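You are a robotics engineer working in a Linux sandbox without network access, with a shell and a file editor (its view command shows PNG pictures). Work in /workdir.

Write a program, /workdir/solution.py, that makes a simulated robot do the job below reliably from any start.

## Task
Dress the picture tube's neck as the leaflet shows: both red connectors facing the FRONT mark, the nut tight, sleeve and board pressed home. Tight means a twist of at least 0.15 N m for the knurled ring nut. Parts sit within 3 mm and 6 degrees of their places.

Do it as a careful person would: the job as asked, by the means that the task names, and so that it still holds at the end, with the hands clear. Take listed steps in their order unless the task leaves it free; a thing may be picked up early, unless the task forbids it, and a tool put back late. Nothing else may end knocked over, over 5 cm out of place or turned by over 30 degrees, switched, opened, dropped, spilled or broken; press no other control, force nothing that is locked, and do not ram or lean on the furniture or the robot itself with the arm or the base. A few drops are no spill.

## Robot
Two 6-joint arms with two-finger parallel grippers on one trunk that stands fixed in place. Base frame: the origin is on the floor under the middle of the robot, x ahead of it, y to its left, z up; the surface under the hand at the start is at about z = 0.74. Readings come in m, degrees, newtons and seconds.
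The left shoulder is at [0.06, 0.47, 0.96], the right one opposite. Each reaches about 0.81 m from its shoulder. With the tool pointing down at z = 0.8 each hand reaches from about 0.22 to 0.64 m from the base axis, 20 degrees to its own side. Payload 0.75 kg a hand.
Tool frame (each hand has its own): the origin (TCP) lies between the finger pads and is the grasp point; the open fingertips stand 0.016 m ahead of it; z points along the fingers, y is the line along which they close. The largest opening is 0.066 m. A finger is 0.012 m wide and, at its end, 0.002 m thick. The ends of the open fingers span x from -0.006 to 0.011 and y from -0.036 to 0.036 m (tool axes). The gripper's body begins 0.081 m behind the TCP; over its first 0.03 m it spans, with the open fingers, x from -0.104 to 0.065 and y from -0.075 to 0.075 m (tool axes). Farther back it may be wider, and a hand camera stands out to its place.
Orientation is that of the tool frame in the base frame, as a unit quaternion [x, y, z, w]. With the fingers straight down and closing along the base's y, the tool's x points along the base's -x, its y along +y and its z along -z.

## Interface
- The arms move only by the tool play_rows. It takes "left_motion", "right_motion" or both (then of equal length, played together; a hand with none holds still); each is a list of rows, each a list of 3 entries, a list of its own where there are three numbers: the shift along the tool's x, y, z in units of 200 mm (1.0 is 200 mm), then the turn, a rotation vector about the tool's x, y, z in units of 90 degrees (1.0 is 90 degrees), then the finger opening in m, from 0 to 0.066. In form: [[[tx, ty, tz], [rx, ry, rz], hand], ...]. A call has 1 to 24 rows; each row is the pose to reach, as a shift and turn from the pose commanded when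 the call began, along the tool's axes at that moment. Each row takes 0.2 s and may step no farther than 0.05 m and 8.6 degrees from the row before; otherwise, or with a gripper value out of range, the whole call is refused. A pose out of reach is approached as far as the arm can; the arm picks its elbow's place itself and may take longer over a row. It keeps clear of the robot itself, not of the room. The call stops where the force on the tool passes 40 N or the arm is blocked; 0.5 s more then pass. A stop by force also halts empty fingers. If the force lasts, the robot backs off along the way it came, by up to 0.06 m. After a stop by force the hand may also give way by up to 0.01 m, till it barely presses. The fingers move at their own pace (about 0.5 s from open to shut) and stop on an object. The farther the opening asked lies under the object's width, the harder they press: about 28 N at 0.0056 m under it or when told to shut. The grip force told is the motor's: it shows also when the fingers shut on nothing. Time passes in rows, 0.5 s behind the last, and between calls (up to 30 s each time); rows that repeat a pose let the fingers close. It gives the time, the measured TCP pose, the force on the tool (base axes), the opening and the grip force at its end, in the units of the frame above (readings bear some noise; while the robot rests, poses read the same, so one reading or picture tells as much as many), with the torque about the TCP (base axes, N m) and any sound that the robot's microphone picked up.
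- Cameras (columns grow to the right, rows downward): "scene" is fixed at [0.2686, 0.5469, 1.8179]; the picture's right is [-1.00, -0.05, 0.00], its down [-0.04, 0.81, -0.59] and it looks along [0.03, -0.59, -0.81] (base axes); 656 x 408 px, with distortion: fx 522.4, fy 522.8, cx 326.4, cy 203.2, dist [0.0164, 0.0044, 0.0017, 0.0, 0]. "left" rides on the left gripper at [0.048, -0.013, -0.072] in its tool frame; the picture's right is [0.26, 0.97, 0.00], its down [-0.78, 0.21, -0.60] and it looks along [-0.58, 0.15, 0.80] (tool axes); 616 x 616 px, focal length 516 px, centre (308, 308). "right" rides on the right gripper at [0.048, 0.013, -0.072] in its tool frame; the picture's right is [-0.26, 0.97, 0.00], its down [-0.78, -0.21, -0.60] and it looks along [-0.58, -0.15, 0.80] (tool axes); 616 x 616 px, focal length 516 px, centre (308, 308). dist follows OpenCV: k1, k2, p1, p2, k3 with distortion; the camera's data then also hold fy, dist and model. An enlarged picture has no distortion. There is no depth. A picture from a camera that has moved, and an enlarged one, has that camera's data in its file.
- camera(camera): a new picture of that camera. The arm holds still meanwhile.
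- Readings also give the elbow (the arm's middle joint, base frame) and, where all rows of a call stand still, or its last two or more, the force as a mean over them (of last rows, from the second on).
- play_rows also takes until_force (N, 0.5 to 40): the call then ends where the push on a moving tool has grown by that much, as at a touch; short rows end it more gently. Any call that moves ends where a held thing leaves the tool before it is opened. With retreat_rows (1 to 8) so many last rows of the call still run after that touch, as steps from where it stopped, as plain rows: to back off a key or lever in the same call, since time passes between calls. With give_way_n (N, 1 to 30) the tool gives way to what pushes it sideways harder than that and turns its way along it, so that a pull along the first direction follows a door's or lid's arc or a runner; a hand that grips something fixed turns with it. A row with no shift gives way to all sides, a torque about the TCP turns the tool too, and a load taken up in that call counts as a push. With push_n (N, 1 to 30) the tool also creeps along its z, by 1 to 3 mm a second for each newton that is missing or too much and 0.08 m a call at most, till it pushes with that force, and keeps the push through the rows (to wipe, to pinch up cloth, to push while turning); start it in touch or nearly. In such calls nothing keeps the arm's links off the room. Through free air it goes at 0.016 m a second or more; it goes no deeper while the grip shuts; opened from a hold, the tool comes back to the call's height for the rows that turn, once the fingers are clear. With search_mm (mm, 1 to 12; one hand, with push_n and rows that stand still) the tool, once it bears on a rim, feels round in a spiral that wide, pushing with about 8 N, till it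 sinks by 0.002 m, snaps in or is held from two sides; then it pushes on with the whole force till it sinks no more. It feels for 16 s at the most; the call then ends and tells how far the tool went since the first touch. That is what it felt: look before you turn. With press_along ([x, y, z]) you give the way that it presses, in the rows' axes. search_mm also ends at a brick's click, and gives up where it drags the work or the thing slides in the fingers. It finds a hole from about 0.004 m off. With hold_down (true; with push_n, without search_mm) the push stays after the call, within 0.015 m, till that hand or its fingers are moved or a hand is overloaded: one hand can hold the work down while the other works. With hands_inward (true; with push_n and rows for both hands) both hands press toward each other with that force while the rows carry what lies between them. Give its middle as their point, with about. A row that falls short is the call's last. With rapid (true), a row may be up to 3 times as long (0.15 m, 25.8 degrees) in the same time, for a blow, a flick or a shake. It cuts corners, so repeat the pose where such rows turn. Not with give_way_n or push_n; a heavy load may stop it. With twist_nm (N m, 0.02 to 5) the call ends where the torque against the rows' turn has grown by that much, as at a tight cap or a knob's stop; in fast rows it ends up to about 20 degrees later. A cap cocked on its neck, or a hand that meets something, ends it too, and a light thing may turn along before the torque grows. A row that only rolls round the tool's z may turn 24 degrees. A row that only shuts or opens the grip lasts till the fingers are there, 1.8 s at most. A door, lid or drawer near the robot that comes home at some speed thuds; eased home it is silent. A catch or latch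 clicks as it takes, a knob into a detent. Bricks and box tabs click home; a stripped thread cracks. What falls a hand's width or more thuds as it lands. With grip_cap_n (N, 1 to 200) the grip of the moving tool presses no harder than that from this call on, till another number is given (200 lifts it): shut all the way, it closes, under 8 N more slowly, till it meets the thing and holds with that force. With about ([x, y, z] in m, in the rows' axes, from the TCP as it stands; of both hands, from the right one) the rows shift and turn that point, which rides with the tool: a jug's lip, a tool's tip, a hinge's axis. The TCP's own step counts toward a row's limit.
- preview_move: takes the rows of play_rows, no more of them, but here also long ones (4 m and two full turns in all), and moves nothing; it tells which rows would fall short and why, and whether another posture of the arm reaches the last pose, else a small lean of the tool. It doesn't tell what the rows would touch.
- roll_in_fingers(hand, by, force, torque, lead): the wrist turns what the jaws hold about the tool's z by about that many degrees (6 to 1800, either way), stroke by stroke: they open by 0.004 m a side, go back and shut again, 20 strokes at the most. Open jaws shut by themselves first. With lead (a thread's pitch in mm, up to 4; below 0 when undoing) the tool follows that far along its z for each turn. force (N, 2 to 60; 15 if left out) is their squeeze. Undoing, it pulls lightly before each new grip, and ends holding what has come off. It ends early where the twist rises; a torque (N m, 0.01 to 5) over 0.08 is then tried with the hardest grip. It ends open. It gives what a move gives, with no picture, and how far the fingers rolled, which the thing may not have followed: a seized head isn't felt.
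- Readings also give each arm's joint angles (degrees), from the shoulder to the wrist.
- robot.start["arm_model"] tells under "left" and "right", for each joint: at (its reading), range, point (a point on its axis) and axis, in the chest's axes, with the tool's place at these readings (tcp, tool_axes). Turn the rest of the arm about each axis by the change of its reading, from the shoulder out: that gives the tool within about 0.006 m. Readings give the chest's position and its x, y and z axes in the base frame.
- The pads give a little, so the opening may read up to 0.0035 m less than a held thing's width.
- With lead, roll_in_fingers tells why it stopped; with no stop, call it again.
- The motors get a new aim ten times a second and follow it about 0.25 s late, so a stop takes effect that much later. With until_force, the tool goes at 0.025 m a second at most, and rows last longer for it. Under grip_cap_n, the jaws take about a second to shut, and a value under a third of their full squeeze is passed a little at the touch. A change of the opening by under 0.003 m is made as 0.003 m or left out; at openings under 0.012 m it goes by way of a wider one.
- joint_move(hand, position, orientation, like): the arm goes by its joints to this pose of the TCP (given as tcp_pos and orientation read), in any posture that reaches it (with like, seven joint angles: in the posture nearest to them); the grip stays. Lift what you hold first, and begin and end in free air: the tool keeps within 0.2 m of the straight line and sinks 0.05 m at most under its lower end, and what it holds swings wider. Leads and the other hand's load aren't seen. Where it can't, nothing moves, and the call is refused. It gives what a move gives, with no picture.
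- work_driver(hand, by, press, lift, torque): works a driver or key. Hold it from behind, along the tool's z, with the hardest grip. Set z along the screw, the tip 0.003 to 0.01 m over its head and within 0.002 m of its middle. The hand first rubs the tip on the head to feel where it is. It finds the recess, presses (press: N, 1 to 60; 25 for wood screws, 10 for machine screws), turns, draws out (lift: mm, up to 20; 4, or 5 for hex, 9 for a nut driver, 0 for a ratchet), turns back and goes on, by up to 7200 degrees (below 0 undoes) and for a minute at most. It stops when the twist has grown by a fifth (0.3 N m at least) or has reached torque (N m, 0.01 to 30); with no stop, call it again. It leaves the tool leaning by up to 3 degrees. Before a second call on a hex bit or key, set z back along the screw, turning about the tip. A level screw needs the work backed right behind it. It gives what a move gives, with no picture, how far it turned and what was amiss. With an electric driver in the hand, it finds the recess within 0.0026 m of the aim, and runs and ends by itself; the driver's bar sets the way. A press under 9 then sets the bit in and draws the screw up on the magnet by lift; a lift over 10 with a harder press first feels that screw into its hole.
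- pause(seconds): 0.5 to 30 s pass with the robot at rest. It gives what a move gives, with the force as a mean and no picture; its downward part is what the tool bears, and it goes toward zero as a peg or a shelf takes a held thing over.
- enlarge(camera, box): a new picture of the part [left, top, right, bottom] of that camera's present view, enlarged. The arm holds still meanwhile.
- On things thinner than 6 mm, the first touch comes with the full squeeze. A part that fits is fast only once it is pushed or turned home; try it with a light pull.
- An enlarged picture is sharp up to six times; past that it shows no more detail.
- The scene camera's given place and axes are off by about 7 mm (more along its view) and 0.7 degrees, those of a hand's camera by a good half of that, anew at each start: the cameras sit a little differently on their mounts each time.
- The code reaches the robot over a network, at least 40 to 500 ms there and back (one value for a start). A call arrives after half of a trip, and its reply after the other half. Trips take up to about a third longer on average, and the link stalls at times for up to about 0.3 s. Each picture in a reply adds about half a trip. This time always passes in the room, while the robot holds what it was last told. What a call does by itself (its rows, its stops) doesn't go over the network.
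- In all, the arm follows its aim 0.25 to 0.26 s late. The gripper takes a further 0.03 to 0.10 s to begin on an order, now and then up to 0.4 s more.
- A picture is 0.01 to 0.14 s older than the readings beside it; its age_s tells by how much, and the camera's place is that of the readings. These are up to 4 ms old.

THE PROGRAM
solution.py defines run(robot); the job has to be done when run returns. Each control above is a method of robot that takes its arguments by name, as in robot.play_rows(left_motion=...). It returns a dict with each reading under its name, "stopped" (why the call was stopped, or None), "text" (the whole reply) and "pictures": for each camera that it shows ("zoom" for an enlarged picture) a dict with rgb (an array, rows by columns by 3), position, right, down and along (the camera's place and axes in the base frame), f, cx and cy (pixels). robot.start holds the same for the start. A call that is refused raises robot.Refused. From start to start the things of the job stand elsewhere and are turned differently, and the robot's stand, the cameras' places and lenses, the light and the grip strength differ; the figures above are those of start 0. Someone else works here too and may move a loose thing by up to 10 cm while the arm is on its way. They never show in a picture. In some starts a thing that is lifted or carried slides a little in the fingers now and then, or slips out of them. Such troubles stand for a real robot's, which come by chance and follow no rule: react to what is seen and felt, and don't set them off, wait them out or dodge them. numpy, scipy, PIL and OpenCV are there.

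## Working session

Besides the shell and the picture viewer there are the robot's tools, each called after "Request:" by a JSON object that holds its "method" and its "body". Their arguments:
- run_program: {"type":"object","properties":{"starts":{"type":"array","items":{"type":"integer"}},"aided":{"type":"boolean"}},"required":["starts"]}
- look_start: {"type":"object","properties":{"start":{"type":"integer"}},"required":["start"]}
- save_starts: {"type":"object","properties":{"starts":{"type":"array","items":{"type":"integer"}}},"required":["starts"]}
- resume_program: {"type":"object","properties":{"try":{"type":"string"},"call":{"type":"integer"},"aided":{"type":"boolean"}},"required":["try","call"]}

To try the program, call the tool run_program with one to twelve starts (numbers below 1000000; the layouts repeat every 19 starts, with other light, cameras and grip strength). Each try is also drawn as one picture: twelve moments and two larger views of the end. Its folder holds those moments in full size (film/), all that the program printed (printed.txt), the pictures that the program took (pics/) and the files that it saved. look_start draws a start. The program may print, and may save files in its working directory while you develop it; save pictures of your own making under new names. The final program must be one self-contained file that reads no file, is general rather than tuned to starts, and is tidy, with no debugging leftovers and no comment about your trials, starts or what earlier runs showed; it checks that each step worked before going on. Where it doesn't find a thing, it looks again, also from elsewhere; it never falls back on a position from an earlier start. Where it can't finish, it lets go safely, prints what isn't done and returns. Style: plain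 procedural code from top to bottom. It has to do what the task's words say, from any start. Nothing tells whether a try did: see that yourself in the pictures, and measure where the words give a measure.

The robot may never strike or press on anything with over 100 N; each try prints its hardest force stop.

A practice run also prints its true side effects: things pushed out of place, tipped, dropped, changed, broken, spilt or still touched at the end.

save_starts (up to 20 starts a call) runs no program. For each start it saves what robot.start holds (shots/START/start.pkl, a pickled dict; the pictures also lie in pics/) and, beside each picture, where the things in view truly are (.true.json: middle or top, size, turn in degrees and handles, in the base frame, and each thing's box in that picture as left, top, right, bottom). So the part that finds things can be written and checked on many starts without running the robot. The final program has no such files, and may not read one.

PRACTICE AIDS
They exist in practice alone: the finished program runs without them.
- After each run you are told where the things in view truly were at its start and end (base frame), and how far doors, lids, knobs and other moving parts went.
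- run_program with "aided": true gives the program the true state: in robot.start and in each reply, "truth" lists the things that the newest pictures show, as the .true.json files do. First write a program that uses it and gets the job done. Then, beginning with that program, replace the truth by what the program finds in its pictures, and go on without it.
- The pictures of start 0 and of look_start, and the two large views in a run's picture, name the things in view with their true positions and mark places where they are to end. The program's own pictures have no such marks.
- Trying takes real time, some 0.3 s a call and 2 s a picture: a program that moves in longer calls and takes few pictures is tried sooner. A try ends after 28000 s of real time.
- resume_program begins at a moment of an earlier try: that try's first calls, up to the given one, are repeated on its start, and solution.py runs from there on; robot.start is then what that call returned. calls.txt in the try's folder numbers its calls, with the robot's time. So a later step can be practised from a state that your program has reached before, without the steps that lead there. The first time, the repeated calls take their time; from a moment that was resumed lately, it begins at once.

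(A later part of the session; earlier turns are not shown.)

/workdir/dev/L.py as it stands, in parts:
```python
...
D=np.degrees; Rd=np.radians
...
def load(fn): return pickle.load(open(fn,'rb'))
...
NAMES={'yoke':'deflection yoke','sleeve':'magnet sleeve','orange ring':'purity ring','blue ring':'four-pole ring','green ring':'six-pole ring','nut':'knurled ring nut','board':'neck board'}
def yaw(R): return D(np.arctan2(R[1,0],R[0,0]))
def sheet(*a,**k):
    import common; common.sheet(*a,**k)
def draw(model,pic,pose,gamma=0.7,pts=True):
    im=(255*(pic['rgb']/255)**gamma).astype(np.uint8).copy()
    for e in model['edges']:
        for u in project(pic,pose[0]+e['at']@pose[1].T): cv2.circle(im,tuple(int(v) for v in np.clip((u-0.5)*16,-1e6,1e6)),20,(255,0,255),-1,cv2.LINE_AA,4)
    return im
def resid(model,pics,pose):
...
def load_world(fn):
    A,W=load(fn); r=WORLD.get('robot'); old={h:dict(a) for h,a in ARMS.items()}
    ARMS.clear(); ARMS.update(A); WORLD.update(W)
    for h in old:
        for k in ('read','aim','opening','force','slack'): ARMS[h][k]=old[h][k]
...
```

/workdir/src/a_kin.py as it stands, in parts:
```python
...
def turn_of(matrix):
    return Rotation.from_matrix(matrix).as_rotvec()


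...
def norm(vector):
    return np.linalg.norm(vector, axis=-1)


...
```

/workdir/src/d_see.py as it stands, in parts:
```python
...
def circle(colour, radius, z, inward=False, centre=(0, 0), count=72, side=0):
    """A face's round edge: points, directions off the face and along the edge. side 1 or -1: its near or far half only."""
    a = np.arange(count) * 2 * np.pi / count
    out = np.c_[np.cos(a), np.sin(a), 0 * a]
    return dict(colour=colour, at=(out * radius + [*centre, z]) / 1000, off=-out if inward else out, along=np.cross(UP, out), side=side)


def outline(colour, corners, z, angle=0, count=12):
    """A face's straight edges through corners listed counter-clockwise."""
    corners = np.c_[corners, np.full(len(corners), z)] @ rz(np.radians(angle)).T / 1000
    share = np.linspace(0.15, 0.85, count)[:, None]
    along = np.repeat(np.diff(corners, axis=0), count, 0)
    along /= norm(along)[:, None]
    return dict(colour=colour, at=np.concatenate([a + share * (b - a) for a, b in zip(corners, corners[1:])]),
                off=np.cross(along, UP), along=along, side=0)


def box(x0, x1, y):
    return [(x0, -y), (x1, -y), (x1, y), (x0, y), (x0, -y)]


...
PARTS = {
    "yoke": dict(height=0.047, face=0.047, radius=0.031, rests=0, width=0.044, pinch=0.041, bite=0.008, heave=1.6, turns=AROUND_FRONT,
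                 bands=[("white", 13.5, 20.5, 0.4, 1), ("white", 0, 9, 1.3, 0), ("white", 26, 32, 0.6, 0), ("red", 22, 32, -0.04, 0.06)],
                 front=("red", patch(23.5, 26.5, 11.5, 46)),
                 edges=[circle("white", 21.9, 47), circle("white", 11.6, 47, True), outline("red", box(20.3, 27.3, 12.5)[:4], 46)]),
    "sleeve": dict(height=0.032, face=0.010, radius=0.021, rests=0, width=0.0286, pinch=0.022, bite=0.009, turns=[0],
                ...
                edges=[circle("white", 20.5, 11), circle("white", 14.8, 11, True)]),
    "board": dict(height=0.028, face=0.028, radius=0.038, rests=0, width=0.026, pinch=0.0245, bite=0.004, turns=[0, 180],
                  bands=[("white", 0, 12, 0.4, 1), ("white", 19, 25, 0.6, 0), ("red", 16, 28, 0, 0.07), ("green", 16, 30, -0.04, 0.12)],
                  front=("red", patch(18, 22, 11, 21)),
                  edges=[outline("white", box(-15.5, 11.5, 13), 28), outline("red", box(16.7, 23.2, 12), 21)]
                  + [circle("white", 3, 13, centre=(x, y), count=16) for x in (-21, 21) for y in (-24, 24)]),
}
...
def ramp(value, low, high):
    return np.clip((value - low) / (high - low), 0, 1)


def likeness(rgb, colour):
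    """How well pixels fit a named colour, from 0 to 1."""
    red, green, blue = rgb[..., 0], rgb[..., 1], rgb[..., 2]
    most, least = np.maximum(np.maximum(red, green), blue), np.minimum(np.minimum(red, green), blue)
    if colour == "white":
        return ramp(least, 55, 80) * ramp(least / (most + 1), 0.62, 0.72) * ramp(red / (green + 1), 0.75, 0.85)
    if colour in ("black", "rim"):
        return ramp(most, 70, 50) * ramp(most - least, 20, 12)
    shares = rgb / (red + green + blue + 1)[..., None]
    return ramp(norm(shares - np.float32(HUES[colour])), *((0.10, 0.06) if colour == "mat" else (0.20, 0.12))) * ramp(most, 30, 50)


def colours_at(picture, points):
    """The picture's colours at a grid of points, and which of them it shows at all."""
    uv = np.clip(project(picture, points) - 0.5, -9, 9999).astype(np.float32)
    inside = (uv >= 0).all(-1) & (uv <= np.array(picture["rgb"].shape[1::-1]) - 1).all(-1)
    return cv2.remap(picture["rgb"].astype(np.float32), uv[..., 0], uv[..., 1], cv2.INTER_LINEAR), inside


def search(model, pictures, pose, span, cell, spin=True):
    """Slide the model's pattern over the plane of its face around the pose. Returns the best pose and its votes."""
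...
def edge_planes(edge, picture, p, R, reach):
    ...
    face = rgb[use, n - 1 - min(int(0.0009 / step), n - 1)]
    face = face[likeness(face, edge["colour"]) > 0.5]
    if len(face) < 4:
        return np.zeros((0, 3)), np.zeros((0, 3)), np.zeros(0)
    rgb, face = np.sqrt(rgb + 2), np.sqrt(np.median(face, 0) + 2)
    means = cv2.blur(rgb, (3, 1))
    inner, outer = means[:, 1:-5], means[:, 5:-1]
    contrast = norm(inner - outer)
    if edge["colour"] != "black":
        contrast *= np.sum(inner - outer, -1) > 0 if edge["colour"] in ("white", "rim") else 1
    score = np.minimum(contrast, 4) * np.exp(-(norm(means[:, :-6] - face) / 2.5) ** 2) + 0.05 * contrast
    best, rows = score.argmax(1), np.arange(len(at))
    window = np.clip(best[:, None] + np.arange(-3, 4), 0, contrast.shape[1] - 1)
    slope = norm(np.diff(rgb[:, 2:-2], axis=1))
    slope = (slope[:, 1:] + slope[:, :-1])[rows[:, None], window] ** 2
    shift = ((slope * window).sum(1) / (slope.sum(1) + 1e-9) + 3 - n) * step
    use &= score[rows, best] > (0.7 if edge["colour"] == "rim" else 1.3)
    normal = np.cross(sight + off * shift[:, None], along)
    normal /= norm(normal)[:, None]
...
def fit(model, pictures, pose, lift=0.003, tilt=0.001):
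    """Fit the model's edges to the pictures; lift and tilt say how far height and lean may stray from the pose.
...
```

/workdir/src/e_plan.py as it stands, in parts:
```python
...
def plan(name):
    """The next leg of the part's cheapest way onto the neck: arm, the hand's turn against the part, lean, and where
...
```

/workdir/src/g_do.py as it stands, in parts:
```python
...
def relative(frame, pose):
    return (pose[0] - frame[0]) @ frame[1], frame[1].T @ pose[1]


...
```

View /workdir/runs/026_start21/film.png

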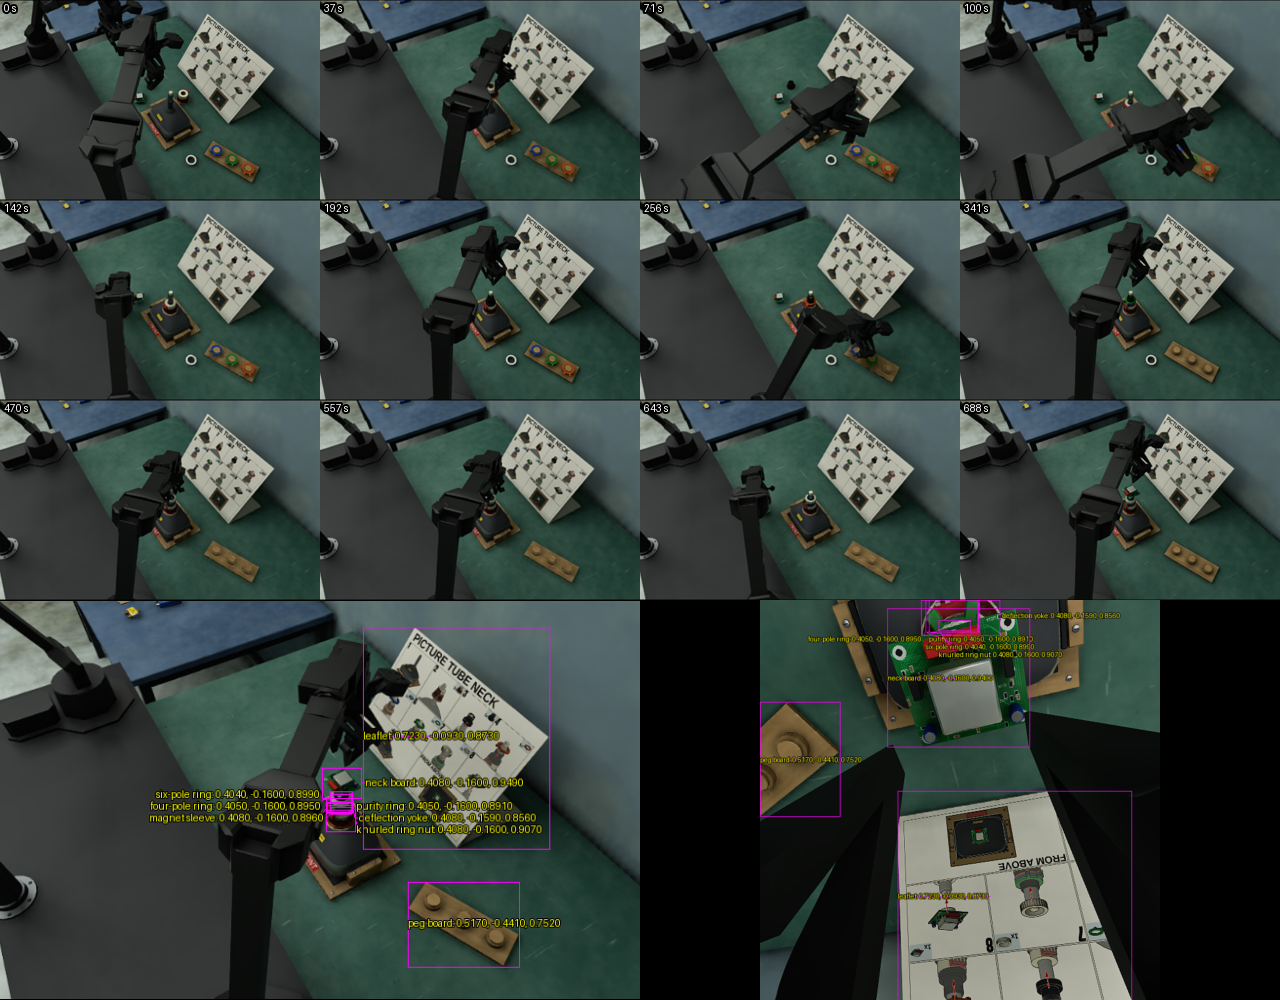

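View /workdir/pics/z0.png

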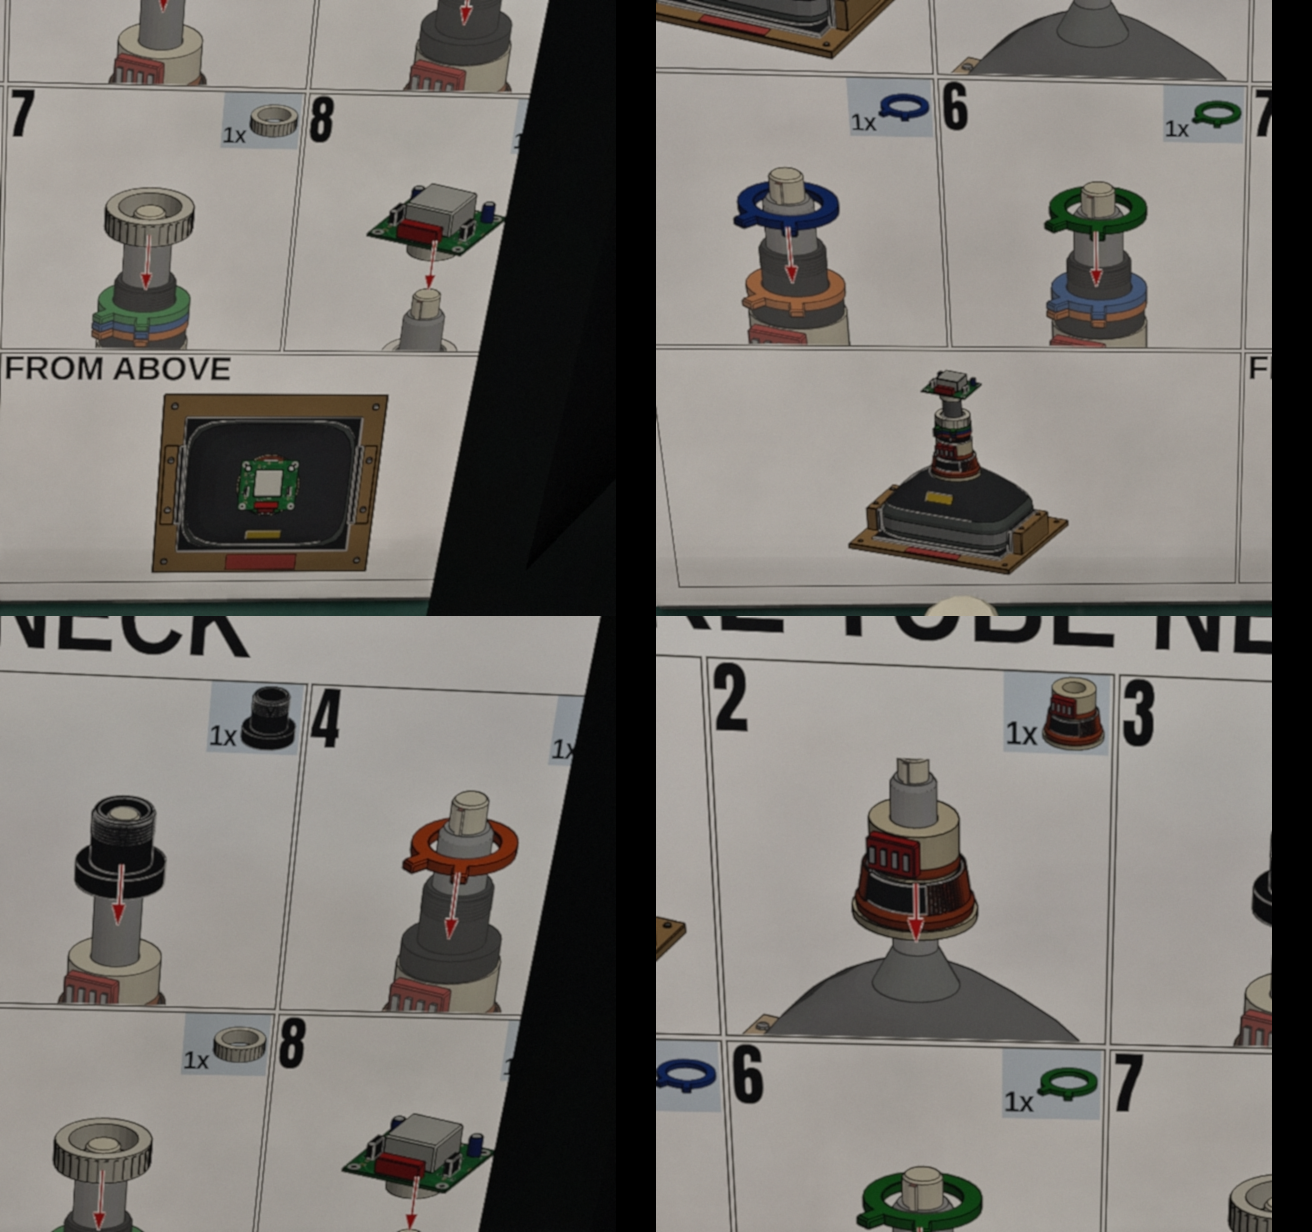

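```bash
cd /workdir; ls runs; grep -v '^$' runs/026_start21/printed.txt | tail -150 | cut -c1-200
```

```text
002_start1
003_start1
004_start2
005_start12
005_start14
005_start16
005_start3
006_start16
007_start16
008_start14
009_start19
009_start20
009_start21
009_start22
009_start23
009_start24
009_start25
009_start26
009_start27
009_start28
010_start29
010_start30
010_start31
010_start32
010_start33
010_start34
010_start35
010_start36
010_start37
011_start22
011_start35
012_start35
013_start22
013_start35
014_start21
014_start23
014_start26
014_start35
015_start19
015_start20
015_start21
015_start22
015_start23
015_start24
015_start25
015_start26
015_start27
015_start28
016_start29
016_start30
016_start31
016_start32
016_start33
016_start34
016_start35
016_start36
016_start37
017_start21
018_start21
019_start21
020_start21
021_start21
022_start21
023_start21
024_start21
025_start21
026_start21
lower [ -1.   -0.7 -36.1] lag [0.4 2.1 5.1] F [0. 1. 2.] o 26.9 
lower [ -0.7  -0.8 -38.1] lag [0.7 2.  6.1] F [ 1. -0.  4.] o 26.9 ['heard: snap']
lower [ -0.6  -0.8 -38.3] lag [0.8 2.  8.9] F [-2. -2. 14.] o 26.9 
lower [ -0.5  -0.8 -38.3] lag [ 1.   2.1 11.9] F [-3. -3. 16.] o 26.9 
lower [ -0.4  -0.8 -38.4] lag [ 1.1  2.1 14.8] F [-4. -4. 19.] o 26.9 
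lower [ -0.4  -0.7 -38.5] lag [ 1.2  2.3 17.7] F [-6. -8. 22.] o 26.9 
lower [ -0.3  -0.7 -38.6] lag [ 1.4  2.4 20.6] F [-9. -8. 27.] o 26.9 
eased [ -0.6  -0.7 -38.4] lag [0.1 2.  5.3] F [-4. -2.  4.] o 26.9 
bottom [  0.2  -0.3 -65.8] True
{'name': 'magnet sleeve', 'centre': [0.408, -0.16, 0.896], 'size': [0.042, 0.042, 0.032], 'yaw': -76.0, 'tilt': 0, 'foot_top_z': [0.88, 0.912]}
leg orange ring right lean 0 turn 200 cost 16 None
  inspect orange ring moved [ 3.5 -0.4 -0.4] [-0.   0.  -2.4] votes 1.00 agree 0.63
  inspect orange ring moved [-0.1 -0.1 -0.1] [-0.  0.  0.] votes 1.00 agree 0.60
grip 0.0421 26.6 [-2.4  0.1  2.8]
  held orange ring [ 0.6  0.1 13.7] moved [ 0.1  0.3 -0.3] [-0.1  0.2  0.3] agree 0.56
  held orange ring [ 0.4  0.1 13.9] moved [-0.2 -0.1  0.2] [-0.1 -0.1 -0.2] agree 0.74
  held orange ring [ 0.1  0.  14.2] moved [-0.2 -0.   0.3] [ 0.4 -0.6  0.1] agree 0.79
   feed [-0.4 -1.1  0.7] [1. 2. 1.] 
   feed [ 0.4 -0.5 -4.8] [1. 1. 1.] 
   feed [ -1.1  -0.5 -13.8] [ 0. -1.  2.] 
   feed [ -0.3   0.4 -21.7] [1. 1. 2.] 
   feed [ -0.8   0.5 -25.5] [1. 0. 2.] 
   feed [ -0.6   0.3 -27.1] [0. 1. 2.] 
   feed [  0.3   0.2 -28.8] [-0.  1.  2.] 
   feed [  0.4  -0.  -31.3] [-0.  0.  2.] 
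   feed [  0.4  -0.  -34. ] [1. 0. 2.] 
   feed [  0.2  -0.4 -34.7] [0. 0. 2.] 
   feed [ -0.1  -0.5 -36.4] [-0. -1.  4.] 
   feed [  0.2  -0.1 -39.3] [ 2. -0.  2.] 
   feed [  0.2  -0.1 -41.1] [0. 0. 2.] 
lower [  0.5  -0.2 -38.3] lag [1.1 1.5 4.7] F [0. 0. 2.] o 42.1 
lower [  1.    0.1 -41. ] lag [1.6 1.8 4.5] F [ 0. -0.  3.] o 42.1 
bottom [  0.7   0.1 -55.2] False
{'name': 'purity ring', 'centre': [0.405, -0.16, 0.891], 'size': [0.044, 0.051, 0.004], 'yaw': -90.0, 'tilt': 0, 'foot_top_z': [0.889, 0.893]}
leg blue ring right lean 0 turn 160 cost 18 None
  inspect blue ring moved [ 1.8 -0.8 -0.3] [ 0.   0.  -1.8] votes 1.00 agree 0.61
  inspect blue ring moved [0.  0.  0.1] [ 0.   0.  -0.1] votes 1.00 agree 0.58
grip 0.0417 32.9 [ 1.8  0.7 -0.3]
  held blue ring [ 1.1  0.2 14.8] moved [ 0.3 -0.7  0.1] [0.3 0.  1. ] agree 0.59
  held blue ring [ 0.9  0.2 15.1] moved [-0.2 -0.   0.3] [-0.1 -0.3 -0. ] agree 0.85
  held blue ring [ 0.8  0.3 15.3] moved [-0.1  0.   0.2] [ 0.3 -0.1  0. ] agree 0.79
   feed [ 0.2 -0.8  2.4] [1. 0. 2.] 
   feed [ 0.   1.3 -6.5] [-1.  0.  1.] 
   feed [ -0.    0.4 -13.1] [1. 1. 2.] 
   feed [ -0.6  -0.6 -21.3] [0. 1. 2.] 
   feed [ -0.5   0.3 -25.8] [-1. -0.  2.] 
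   feed [ -0.3   0.3 -27.6] [-0. -0.  2.] 
   feed [ -0.4   0.2 -29.1] [0. 0. 3.] 
   feed [ -0.1   0.  -33.1] [0. 2. 2.] 
   feed [ -0.1  -0.3 -34.1] [ 0. -0.  2.] 
   feed [ -0.2   0.  -35.9] [0. 1. 2.] 
   feed [  0.3  -0.3 -38.3] [-0. -1.  1.] 
   feed [  0.3  -0.4 -40.1] [1. 1. 2.] 
lower [  1.5  -0.5 -32.1] lag [1.  2.  5.2] F [ 1. -0.  2.] o 41.7 
lower [  1.5  -0.6 -35.5] lag [1.  1.9 4.8] F [ 0. -0.  1.] o 41.7 
bottom [  0.9  -0.1 -50.8] False
{'name': 'four-pole ring', 'centre': [0.405, -0.16, 0.895], 'size': [0.044, 0.051, 0.004], 'yaw': -91.0, 'tilt': 0, 'foot_top_z': [0.893, 0.897]}
leg green ring right lean 0 turn 180 cost 8 None
  inspect green ring moved [ 3.1 -0.6 -0.8] [-0.   0.  -0.8] votes 0.98 agree 0.61
  inspect green ring moved [0.3 0.1 0.2] [-0.  0. -0.] votes 0.91 agree 0.64
grip 0.0429 29.5 [4.5 0.2 0.2]
  held green ring [-0.9  0.1 12.4] moved [0.  0.5 0. ] [-0.   0.2 -0.2] agree 0.54
  held green ring [-0.9  0.1 12.3] moved [-0. -0. -0.] [-0.   0.1 -0.1] agree 0.57
  held green ring [-0.9  0.1 12.4] moved [ 0. -0.  0.] [-0.1 -0.3  0.2] agree 0.79
   feed [ 1.8 -0.7  3.8] [1. 1. 2.] 
   feed [ 0.4 -1.3 -4. ] [ 0. -1.  2.] 
   feed [ -0.6   1.4 -12.1] [-1. -0.  1.] 
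   feed [  0.5   0.1 -20.9] [-0. -0.  2.] 
   feed [  0.7  -0.1 -24.7] [0. 0. 1.] 
   feed [ -0.2  -0.3 -27.6] [1. 1. 3.] 
   feed [ -1.2  -1.1 -31.5] [-2. -1. -0.] 
   feed [ -0.6   0.8 -32. ] [-0.  0.  1.] 
   feed [  0.3   0.5 -34.2] [1. 1. 2.] 
   feed [  0.2  -0.  -35.7] [1. 0. 2.] 
   feed [  0.2  -0.2 -37.6] [-0.  2.  2.] 
   feed [  0.1  -0.  -39.2] [ 1. -1.  1.] 
   feed [  0.1   0.3 -41.2] [1. 0. 2.] 
lower [ -0.3   0.1 -32. ] lag [1.5 1.6 4.7] F [ 1. -1.  1.] o 42.9 
lower [ -0.1   0.1 -32.7] lag [1.7 1.6 6.6] F [ 1. -0. 12.] o 42.9 
bottom [  0.8   0.3 -45.1] True
{'name': 'six-pole ring', 'centre': [0.405, -0.16, 0.899], 'size': [0.044, 0.051, 0.004], 'yaw': -89.0, 'tilt': 0, 'foot_top_z': [0.897, 0.901]}
leg nut right lean 0 turn 0 cost 0 None
  inspect nut moved [ 2.  -1.  -0.4] [-0.  0.  0.] votes 1.00 agree 0.93
  inspect nut moved [-0.2 -0.3  0.1] [-0.  0. -0.] votes 0.98 agree 0.91
grip 0.0398 29.6 [ 0.3 -0.6 -0.1]
  held nut [-0.2  0.1 18.6] moved [ 0.1 -0.4  0.1] [0.1 0.2 0. ] agree 0.81
  held nut [-0.2  0.1 18.6] moved [ 0.  0. -0.] [ 0.1 -0.1 -0. ] agree 0.75
  held nut [-0.1  0.2 18.5] moved [ 0.   0.  -0.1] [-0.1  0.1  0. ] agree 0.55
   feed [-0.  -0.6  4. ] [0. 1. 2.] 
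   feed [ 0.8  0.3 -3.1] [0. 1. 3.] 
   feed [  0.   -0.2 -11. ] [0. 0. 3.] 
   feed [  0.6   0.1 -19.5] [0. 1. 2.] 
   feed [ -1.2   0.6 -24.2] [ 0. -0.  1.] 
   feed [ -0.1   0.7 -27.1] [1. 1. 2.] 
   feed [  0.1   0.3 -30.2] [1. 2. 1.] 
   feed [  0.2  -0.5 -32.7] [1. 0. 2.] 
   feed [ -0.3  -1.1 -34.8] [1. 1. 1.] 
   feed [  0.   -0.4 -36.4] [-2. -2.  0.] 
   feed [  0.7  -0.1 -38. ] [-1. -1.  3.] 
   feed [  0.2  -0.3 -40.9] [2. 2. 2.] 
lower [  0.2  -0.4 -22.5] lag [0.7 2.  6.1] F [ 2.  1. 10.] o 39.8 
eased [  0.2  -0.5 -22.5] lag [0.5 1.7 3.2] F [-1. -1.  6.] o 39.8 
bottom [  0.4  -0.3 -41. ] True
stroke [ 0.04  0.07  0.06  0.05  0.03  0.02  0.03  0.02  0.07 -0.02  0.02] [ -0.2  -0.5 -24.8] lag [-0.5  0.7 -5.3] F [ 2.  0. -4.] o 39.8 
stroke [0.04 0.03 0.01 0.03 0.06 0.04 0.01 0.06 0.05 0.03 0.05] [  0.2  -0.4 -25. ] lag [-1.  -0.7 -0.2] F [-1. -2.  4.] o 39.0 
stroke [ 0.02  0.    0.02 -0.01  0.04  0.06  0.08  0.05  0.04  0.05  0.05] [  0.2  -0.8 -22.2] lag [-0.7  0.2  1.6] F [-1. -1.  3.] o 39.8 
stroke [0.   0.05 0.05 0.04 0.05 0.07 0.01 0.02 0.03 0.06 0.04] [  0.3  -0.6 -25.1] lag [-1.4  0.4 -0.7] F [1. 0. 4.] o 39.0 
stroke [0.   0.04 0.06 0.05 0.02 0.03 0.04 0.05 0.03 0.05 0.07] [  0.4  -0.3 -23. ] lag [-0.   2.   4.3] F [-0. -1.  9.] o 39.8 
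stroke [0.07 0.04 0.05 0.03 0.04 0.04 0.06 0.05 0.01 0.03 0.07] [ -0.   -0.4 -24. ] lag [-0.2 -1.2 -3.7] F [-2. -2.  0.] o 38.6 
stroke [0.03 0.05 0.02 0.04 0.07 0.14 0.21 0.2  0.31] [ -0.3  -0.3 -23.3] lag [-1.9  0.3  1.2] F [-2. -1.  5.] o 39.8 
{'name': 'knurled ring nut', 'centre': [0.408, -0.16, 0.907], 'size': [0.041, 0.041, 0.011], 'yaw': -130.0, 'tilt': 0, 'foot_top_z': [0.901, 0.912]}
leg board left lean 0 turn 180 cost 25 [0.26   0.     0.7397]
  inspect board moved [-1.7 -0.4  0.6] [-0. -0.  0.] votes 0.96 agree 0.59
  inspect board moved [ 0.2 -0.1 -0.4] [0. 0. 0.] votes 0.55 agree 0.52
grip 0.0269 33.0 [-3.   5.1  2.8]
  held board [ 0.1 -0.3 35.6] moved [ 0.5  0.2 -0.2] [-0.6  3.1 -0.4] agree 0.50
  held board [ 0.2 -0.4 35.7] moved [ 0.  -0.1  0. ] [0.2 0.1 0.1] agree 0.47
  held board [ 0.7  0.1 35.1] moved [ 0.5  0.4 -0.6] [-0.9  0.1 -0.9] agree 0.50
lower [-146.9  159.3 -169.7] lag [ 3.  -1.7  6.1] F [-0.  2.  5.] o 26.9 
lower [-146.6  158.5 -169.8] lag [ 3.5 -2.5  9. ] F [-1.  3.  9.] o 26.9 
eased [-146.8  159.3 -169.5] lag [2.5 0.1 4.1] F [-2.  6.  2.] o 26.9 
leg board right lean 0 turn 180 cost 0 None
  inspect board moved [-0.7  0.5 -0.3] [ 0.  -0.   0.2] votes 0.59 agree 0.65
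  inspect board moved [-0.2  0.1  0.1] [-0.   0.   0.1] votes 0.43 agree 0.59
grip 0.0269 33.2 [-1.  -0.6  5.1]
  held board [ 1.2  0.1 37.2] moved [0.9 1.2 1.1] [0.2 2.7 0.1] agree 0.50
  held board [ 1.  -0.  37.2] moved [-0.2 -0.2  0. ] [ 0.3 -0.3  0.1] agree 0.53
CHECKPOINT board 652.0
  held board [ 0.4 -0.1 36.1] moved [-0.6 -0.1 -1.1] [ 0.1 -2.6  0. ] agree 0.47
   feed [0.8 0.7 9.4] [-0.  1.  2.] 
   feed [0.  0.5 5.6] [1. 1. 2.] 
   feed [ 0.4 -0.   5.3] [-0. -1.  2.] 
   feed [ 0.2 -0.1  3.1] [1. 1. 2.] 
   feed [ 0.1 -0.2  1.3] [0. 1. 1.] 
   feed [ 0.1  0.2 -0.8] [-0.  0.  2.] 
   feed [ 0.3 -0.2 -2. ] [1. 1. 3.] 
   feed [ 0.2 -0.4 -4.1] [4. 3. 1.] 
lower [ 0.8 -1.  27.6] lag [ 1.1  0.2 -0.2] F [2. 0. 1.] o 26.9 
lower [ 1.1 -0.8 26.5] lag [1.3 0.4 5.6] F [-1. -2.  5.] o 26.9 
lower [ 1.1 -0.8 25.9] lag [1.4 0.4 8. ] F [-1. -2. 13.] o 26.9 
lower [ 1.1 -0.9 25.8] lag [ 1.4  0.4 10.9] F [-1. -2. 16.] o 26.9 
lower [ 0.9 -1.  25.1] lag [ 1.3  0.4 13.2] F [-3. -3. 18.] o 26.9 
lower [ 0.9 -1.  24.4] lag [ 1.4  0.4 15.5] F [-2. -2. 19.] o 26.9 ['heard: snap']
lower [ 0.9 -1.  24.3] lag [ 1.5  0.4 18.4] F [-3. -4. 22.] o 26.9 
lower [ 1.  -1.  24.3] lag [ 1.7  0.5 21.4] F [-5. -5. 25.] o 26.9 
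lower [ 1.1 -0.8 24.1] lag [ 1.9  0.8 24.2] F [-6. -5. 28.] o 26.9 
eased [ 0.7 -0.7 24.2] lag [ 0.7  0.4 -0.1] F [-2. -2. -3.] o 26.9 
bottom [  0.3  -0.1 -11.9] True
  held board [ 0.8 -0.9 36.1] moved [ 0.4 -0.8 -0. ] [1.7 1.2 0.4] agree 0.51
{'name': 'neck board', 'centre': [0.408, -0.16, 0.949], 'size': [0.056, 0.05, 0.028], 'yaw': -89.0, 'tilt': 0, 'foot_top_z': [0.935, 0.963]}
```

```bash
cd /workdir; cat > dev/v1.py <<'E'
import sys; sys.path.insert(0,'/workdir/dev')
from L import *
F=[f for f in load('runs/026_start21/fits.pkl') if f[0]=='board']
print(len(F))
sheet([draw(PARTS['board'],F[i][1],F[i][2]) for i in (0,1,2,5,6,9)],'pics/a.png',3,0.8)
E
python3 dev/v1.py
```

```text
11
```

View /workdir/pics/a.png

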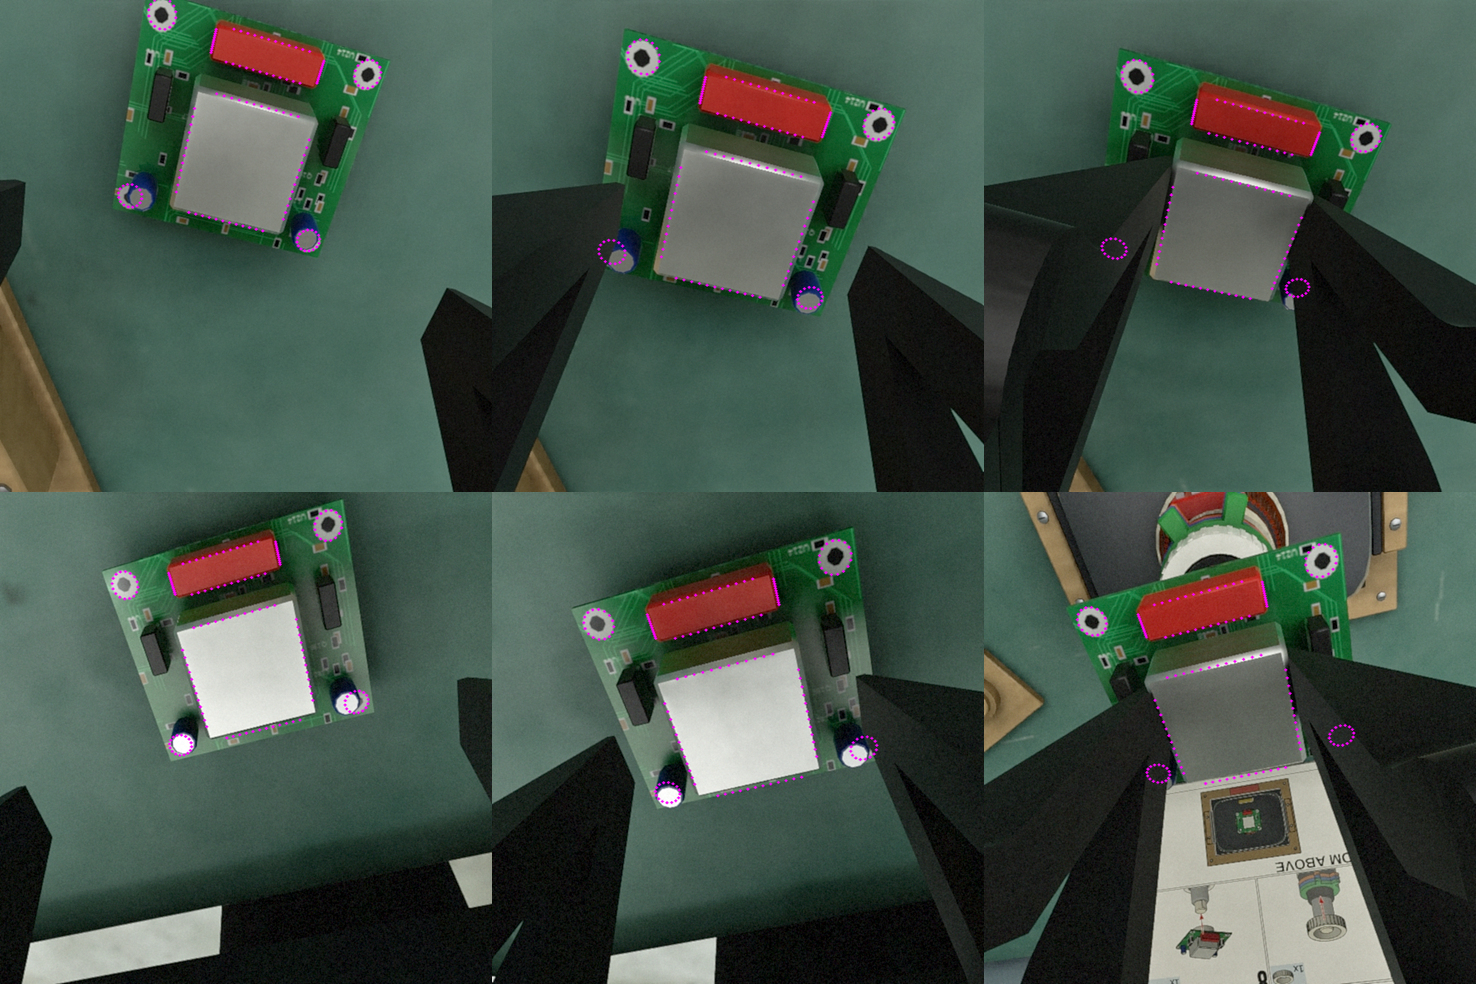

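```bash
cd /workdir; cat > dev/v1.py <<'E'
import sys; sys.path.insert(0,'/workdir/dev')
from L import *
F=[f for f in load('runs/026_start21/fits.pkl') if f[0]=='board']
ims=[]
for i,z in ((1,13),(6,13),(1,28),(9,13)):
    pic,(p,R)=F[i][1:]
    s=np.arange(-32,32,0.1)/1000
    g=p+np.stack(np.broadcast_arrays(-s[:,None],-s,z/1000),-1)@R.T
    im=(255*(colours_at(pic,g)[0]/255)**0.7).astype(np.uint8).copy()
    for k in range(-30,31,5):
        c=int((k+32)*10)
        for j in range(-30,31,5):
            d=int((j+32)*10); cv2.circle(im,(c,d),1,(255,255,0),-1)
    ims.append(im)
sheet(ims,'pics/a.png',2,1)
E
python3 dev/v1.py
```

```text
(no output)
```

View /workdir/pics/a.png

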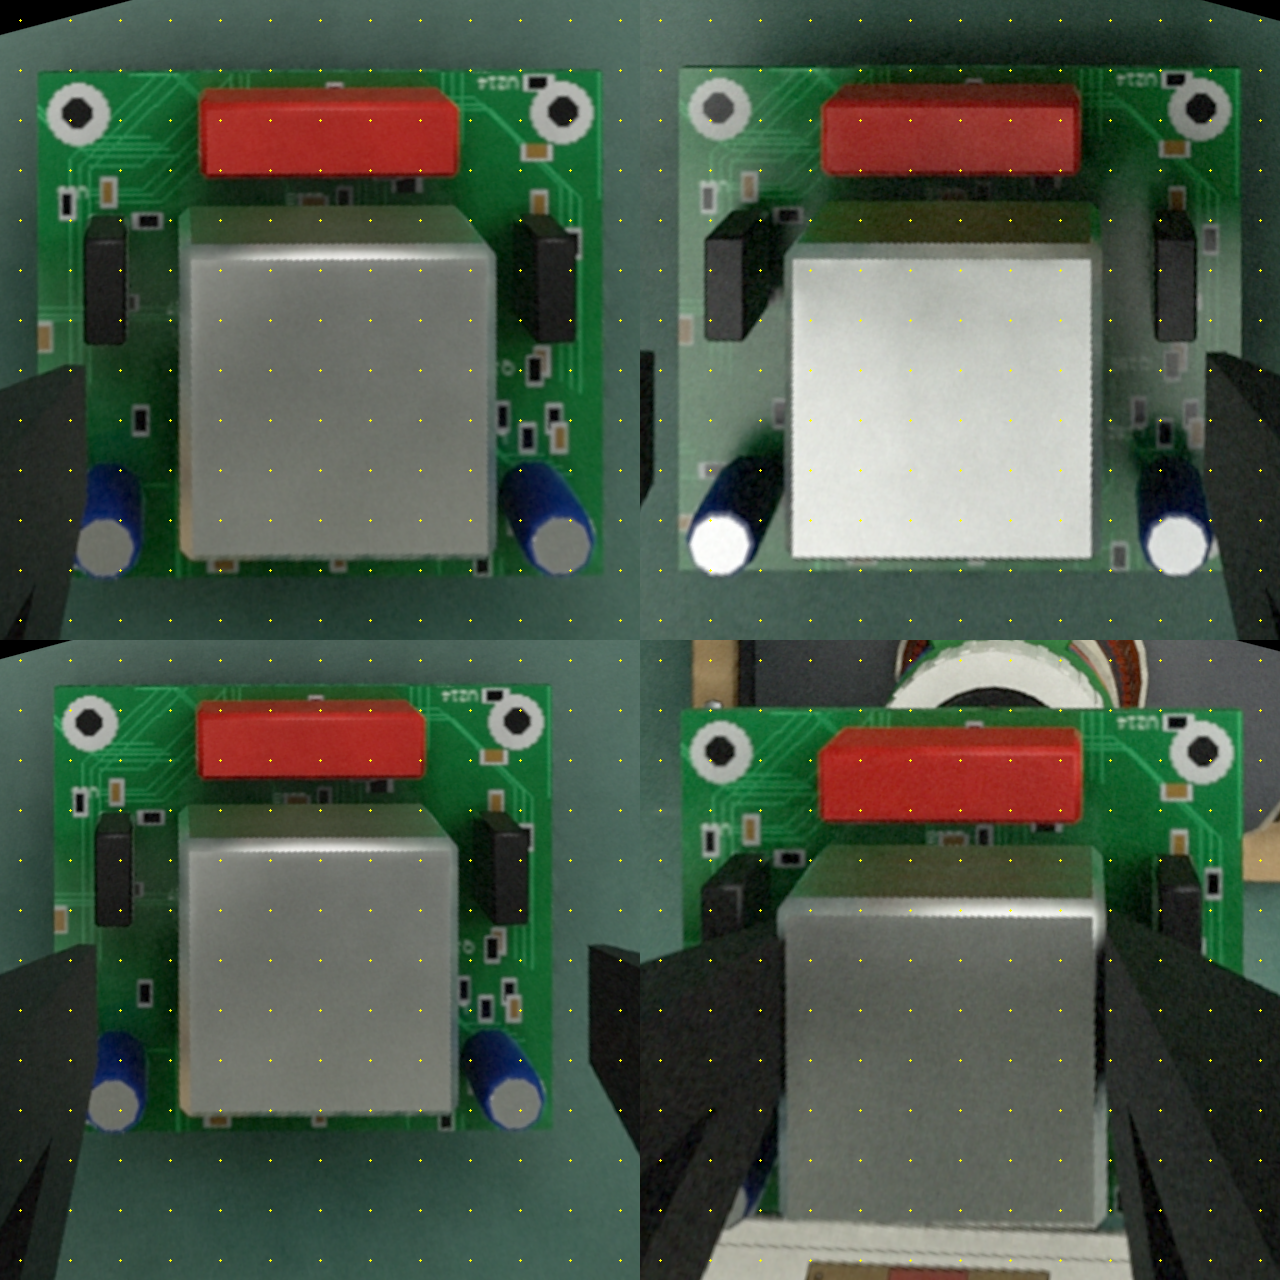

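```bash
cd /workdir; python3 - <<'E'
import re
s=open('src/d_see.py').read()
s=s.replace('''def outline(colour, corners, z, angle=0, count=12):''','''def outline(colour, corners, z, angle=0, count=12, side=0):''')
s=s.replace('''off=np.cross(along, UP), along=along, side=0)''','''off=np.cross(along, UP), along=along, side=side)''')
s=s.replace('''edges=[outline("white", box(-15.5, 11.5, 13), 28), outline("red", box(16.7, 23.2, 12), 21)]
''','''edges=[outline("steel", box(-15, 11, 13), 28), outline("red", box(16.2, 22.8, 11.8), 20.8, side=-1),
                         outline("red", box(16, 23, 12), 13, side=1)]
''')
s=s.replace('rests=0, width=0.026, pinch=0.0245','rests=0, width=0.028, pinch=0.0245')
s=s.replace('''    if colour in ("black", "rim"):''','''    if colour == "steel":
        return ramp(least, 25, 40) * ramp(least / (most + 1), 0.62, 0.72)
    if colour in ("black", "rim"):''')
s=s.replace('''    if edge["colour"] != "black":
        contrast *= np.sum(inner - outer, -1) > 0 if edge["colour"] in ("white", "rim") else 1
''','''    if edge["colour"] in ("white", "rim"):
        contrast *= np.sum(inner - outer, -1) > 0
''')
open('src/d_see.py','w').write(s)
E
cat > dev/v1.py <<'E'
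import sys; sys.path.insert(0,'/workdir/dev')
from L import *
F=[f for f in load('runs/026_start21/fits.pkl') if f[0]=='board']
M=PARTS['board']; ims=[]
M2=dict(M,edges=[outline("steel", box(-15, 11, 13)[k:k+2], 28) for k in range(4)]+[outline("red", box(16.2, 22.8, 11.8)[k:k+2], 20.8, side=-1) for k in range(4)]+[outline("red", box(16, 23, 12)[k:k+2], 13, side=1) for k in range(4)]+M['edges'][3:])
for n,pic,pose in F:
    f,a=fit(M,[pic],pose,0.004,0.1)
    rel=relative(pic['tool'],f)
    print('z %.1f'%(f[0][2]*1000),'up',D(f[1][:2,2]).round(1),'held',(rel[0]*1000).round(1),D(turn_of(rel[1]@rz(np.pi).T@ry(np.pi).T)).round(1),'%.2f'%a, ' '.join(r[4:] for r in resid(M2,[pic],f)))
    ims.append(draw(M,pic,f))
sheet(ims,'pics/a.png',4,0.6)
E
python3 dev/v1.py
```

```text
z 740.6 up [-2.6  0.8] held [  3.1   2.3 100.8] [-1.  -2.1  0. ] 0.58 -0.10(12)  0.08(12) -0.03(12)  0.70(12)  0.18(12)   -     -   -0.04(12)   -   -0.82(12) -0.41(12)   -   -0.12(16) -0.01(13)  0.18(16)  0.43(10)
z 742.0 up [-1.3  1.3] held [ 0.4 -1.  58.5] [ 0.6 -1.7  1. ] 0.60  0.58(12) -0.47(12)  0.77(12) -0.06(12)  0.05(12)   -     -   -0.02(12)   -   -0.01(12) -0.61(11)   -   -0.15(16)  1.53(1)  0.17(16) -0.06(16)
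z 740.6 up [0.8 0.3] held [ 0.  -1.  34.1] [0.7 0.5 0.7] 0.64 -0.02(12) -0.01(12)  0.07(12) -0.03(12)  0.07(12)   -     -   -0.25(12)   -   -0.03(12) -0.12(12)   -     -     -    0.22(16) -0.02(16)
z 776.3 up [1.2 0. ] held [ 0.  -1.1 34.2] [0.8 0.6 0.8] 0.62  0.05(12) -0.00(12)  0.06(12) -0.03(12)  0.05(12)   -     -   -0.26(12)   -   -0.04(12) -0.12(12)   -     -     -    0.20(16) -0.04(16)
z 776.9 up [2.1 0.1] held [-0.  -0.7 34.3] [0.1 0.5 0.2] 0.53 -0.01(12)  1.48(12)  0.00(9) -0.01(12)  0.21(12)   -     -   -0.06(12)   -   -0.01(12)  0.01(11)   -     -     -     -    0.08(16)
z 739.4 up [ 0.8 -0.1] held [ -1.7   0.9 100.9] [-0.  -1.1 -0.3] 0.71  0.03(12) -0.02(12)  0.01(12) -0.06(12) -0.29(12)   -    0.13(12) -0.40(12)   -   -0.81(12)   -     -   -0.01(12) -0.30(16)  0.18(16)  0.12(16)
z 739.6 up [0.6 0.5] held [-0.5 -0.3 57.1] [-0.3 -0.6 -0.8] 0.66 -0.02(12) -0.24(12) -0.03(12) -0.02(12)   -     -    0.12(12) -0.09(12) -0.59(8) -0.01(12)   -     -    1.49(1)  0.15(12)  0.17(16)  0.14(16)
z 739.5 up [-0.6  1.1] held [ 1.1  0.7 35.8] [-1.   0.9 -0.2] 0.57  0.05(11)  0.05(7)  0.07(9) -0.03(12)   -     -    0.11(12) -0.08(12)  0.07(10) -0.06(12)   -     -     -     -    0.18(16)  0.10(16)
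z 774.6 up [-1.   1.2] held [ 1.2  0.7 35.8] [-1.1  1.  -0.2] 0.56  0.01(11)  0.08(7)  0.05(10) -0.03(12)   -     -    0.09(12) -0.14(12)  0.06(12) -0.05(12)   -     -     -     -    0.16(16)  0.11(16)
z 959.9 up [-1.3 -0.8] held [ 1.   0.5 35.5] [-0.3  0.3  0.2] 0.62 -0.13(12) -0.00(12) -0.05(12) -0.01(12)   -     -    0.25(12) -0.22(12) -0.02(12)  0.00(12)   -     -     -     -    0.18(16)  0.12(16)
z 934.9 up [0.4 2.3] held [ 0.9 -1.2 35.2] [3.4 0.2 1.6] 0.61 -0.02(12)  0.01(12) -0.03(12) -0.00(12)  0.05(12)   -    0.32(12) -0.23(12)   -    0.01(12)   -     -     -     -    0.21(16) -0.04(16)
```

```bash
cd /workdir; sed -i 's/circle("white", 3, 13, centre/circle("white", 3.15, 13, centre/' src/d_see.py; grep -n "steel" src/d_see.py
cat > dev/v2.py <<'E'
import sys; sys.path.insert(0,'/workdir/dev')
from L import *
import glob
for fn in sorted(glob.glob('/workdir/dev/w??.pkl')):
    if len(sys.argv)>1 and fn[-6:-4] not in sys.argv[1:]: continue
    ARMS.clear(); WORLD.clear(); load_world(fn); t0=time.time()
    main=WORLD['main']; cap=WORLD['tube'][0]
    out=[]
    for name in PARTS:
        legs=[]
        try:
            for k in range(5):
                leg=plan(name); legs.append('%s%.0f/%.0f(%.0f)'%(leg['arm']['name'][0],D(leg['lean']),D(leg['turn']),leg['cost']))
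                if leg['spot'] is None: break
                WORLD['loose'][name]=(leg['spot'],leg['end'])
        except RuntimeError as e: legs.append('FAIL')
        del WORLD['loose'][name]
        out.append(name[:3]+':'+'>'.join(legs))
    print(fn[-6:-4],main['name'][0],'%.3f'%norm((cap-main['shoulder'])[:2]),'%4.0f'%yaw(WORLD['tube'][1]),' '.join(out),'%.0fs'%(time.time()-t0))
E
python3 dev/v2.py
```

```text
60:                  edges=[outline("steel", box(-15, 11, 13), 28), outline("red", box(16.2, 22.8, 11.8), 20.8, side=-1),
80:    if colour == "steel":
19 r 0.392 -180 yok:l0/180(25)>r0/180(0) sle:r7/0(4) ora:r0/200(14) blu:r7/160(17) gre:r0/170(7) nut:r14/100(8) boa:r0/180(0) 6s
20 r 0.534  180 yok:l7/180(32)>r0/0(3) sle:l7/0(32)>r7/150(4) ora:r0/20(20) blu:r0/160(13) gre:r0/350(7) nut:r7/80(4) boa:l0/180(36)>r7/0(11) 14s
21 r 0.466 -180 yok:r14/10(26) sle:l7/0(32)>r7/150(4) ora:r0/200(16) blu:r0/160(18) gre:r0/180(8) nut:r0/0(0) boa:l0/180(25)>r0/180(0) 10s
22 r 0.539  180 yok:l0/170(48)>r0/180(4) sle:l-10/110(34)>r7/150(4) ora:r0/200(18) blu:r0/160(10) gre:r0/180(8) nut:r7/80(4) boa:l0/0(29)>r7/180(4) 14s
23 r 0.606  180 yok:FAIL sle:l0/0(38)>r21/0(13) ora:r0/200(59)>r21/200(15) blu:r21/200(34) gre:r28/180(24) nut:r21/110(13) boa:l0/0(45)>r28/180(20) 19s
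24 r 0.430  179 yok:r14/180(25) sle:r0/290(1) ora:r0/200(14) blu:r0/160(13) gre:r0/170(8) nut:r7/260(4) boa:r21/0(13) 2s
26 r 0.437  135 yok:r0/0(0) sle:FAIL ora:r-10/190(52)>r0/180(0) blu:r7/340(22) gre:r7/350(12) nut:FAIL boa:l0/180(25)>r0/180(0) 17s
27 r 0.465 -180 yok:l7/0(32)>r7/0(4) sle:l0/0(25)>r0/10(0) ora:r0/200(16) blu:r0/160(15) gre:r0/180(6) nut:r0/350(6) boa:r0/0(0) 9s
28 r 0.463  180 yok:FAIL sle:l-10/120(34)>r0/60(5) ora:r0/200(18) blu:r0/160(18) gre:r0/180(9) nut:r7/140(14) boa:r0/0(0) 8s
29 r 0.505 -180 yok:r0/0(19) sle:FAIL ora:r0/200(19) blu:r0/160(16) gre:r0/180(7) nut:r14/160(8) boa:r0/0(9) 5s
30 r 0.606  180 yok:FAIL sle:l0/0(38)>r21/0(13) ora:r21/200(30) blu:r28/170(39) gre:r14/200(27) nut:r21/70(13) boa:l0/180(42)>r28/180(17) 12s
31 r 0.556 -178 yok:FAIL sle:FAIL ora:r7/200(24) blu:r0/160(18) gre:r0/180(12) nut:r14/90(8) boa:FAIL 10s
32 r 0.468  180 yok:l0/0(42)>r28/180(17) sle:l7/230(50)>r21/10(20) ora:r0/200(17) blu:r0/160(15) gre:r0/350(7) nut:r7/130(4) boa:l0/0(29)>r7/0(4) 11s
33 r 0.534 -180 yok:r0/0(4) sle:l7/0(36)>r7/110(8) ora:r0/200(14) blu:r0/160(14) gre:r0/180(7) nut:r7/180(8) boa:l0/180(53)>r14/180(28) 9s
34 r 0.468 -180 yok:l0/170(38)>r21/0(13) sle:l7/0(45)>r28/110(17) ora:r0/200(16) blu:r0/160(17) gre:r0/180(7) nut:r14/170(8) boa:r0/180(13) 7s
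35 r 0.473 -179 yok:l0/180(26)>r0/180(1) sle:l7/0(36)>r7/120(8) ora:r0/200(18) blu:r0/160(15) gre:r0/0(6) nut:r14/180(8) boa:l0/180(29)>r7/0(4) 10s
36 r 0.432 -180 yok:r0/10(1) sle:r14/20(24) ora:r0/200(16) blu:r0/160(15) gre:r0/180(6) nut:r7/160(8) boa:r0/0(11) 2s
```

```bash
cd /workdir; cat > dev/v3.py <<'E'
import sys; sys.path.insert(0,'/workdir/dev')
from L import *
import glob
for fn in sorted(glob.glob('/workdir/dev/w??.pkl')):
    if len(sys.argv)>1 and fn[-6:-4] not in sys.argv[1:]: continue
    ARMS.clear(); WORLD.clear(); load_world(fn); t0=time.time()
    T={t['name']:t for t in WORLD['truth']} if isinstance(WORLD['truth'],list) else WORLD['truth']
    out=[]
    for name,model in PARTS.items():
        pose,votes=search(model,WORLD['pictures'],(np.array([0.45,0,WORLD['table']+model['rests']]),np.eye(3)),(0.28,0.68),0.002)
        t=T.get(NAMES[name])
        e=norm(pose[0][:2]-t['centre'][:2])*1000 if t else -1
        eo=norm(pose[0][:2]-WORLD['loose'][name][0][:2])*1000
        out.append('%s %.1f e%.0f o%.0f'%(name[:3],votes,e,eo))
    lf=WORLD['leaflet']
    print(fn[-6:-4],' | '.join(out),'leaf',((lf[0][0]-T['leaflet']['centre'])*1000).round(0) if lf else None, '%.2f'%lf[0][2] if lf else '','%.0fs'%(time.time()-t0))
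E
python3 dev/v3.py
```

```text
Traceback (most recent call last):
  File "/workdir/dev/v3.py", line 16, in <module>
    print(fn[-6:-4],' | '.join(out),'leaf',((lf[0][0]-T['leaflet']['centre'])*1000).round(0) if lf else None, '%.2f'%lf[0][2] if lf else '','%.0fs'%(time.time()-t0))
                                                      ~^^^^^^^^^^^
KeyError: 'leaflet'
```

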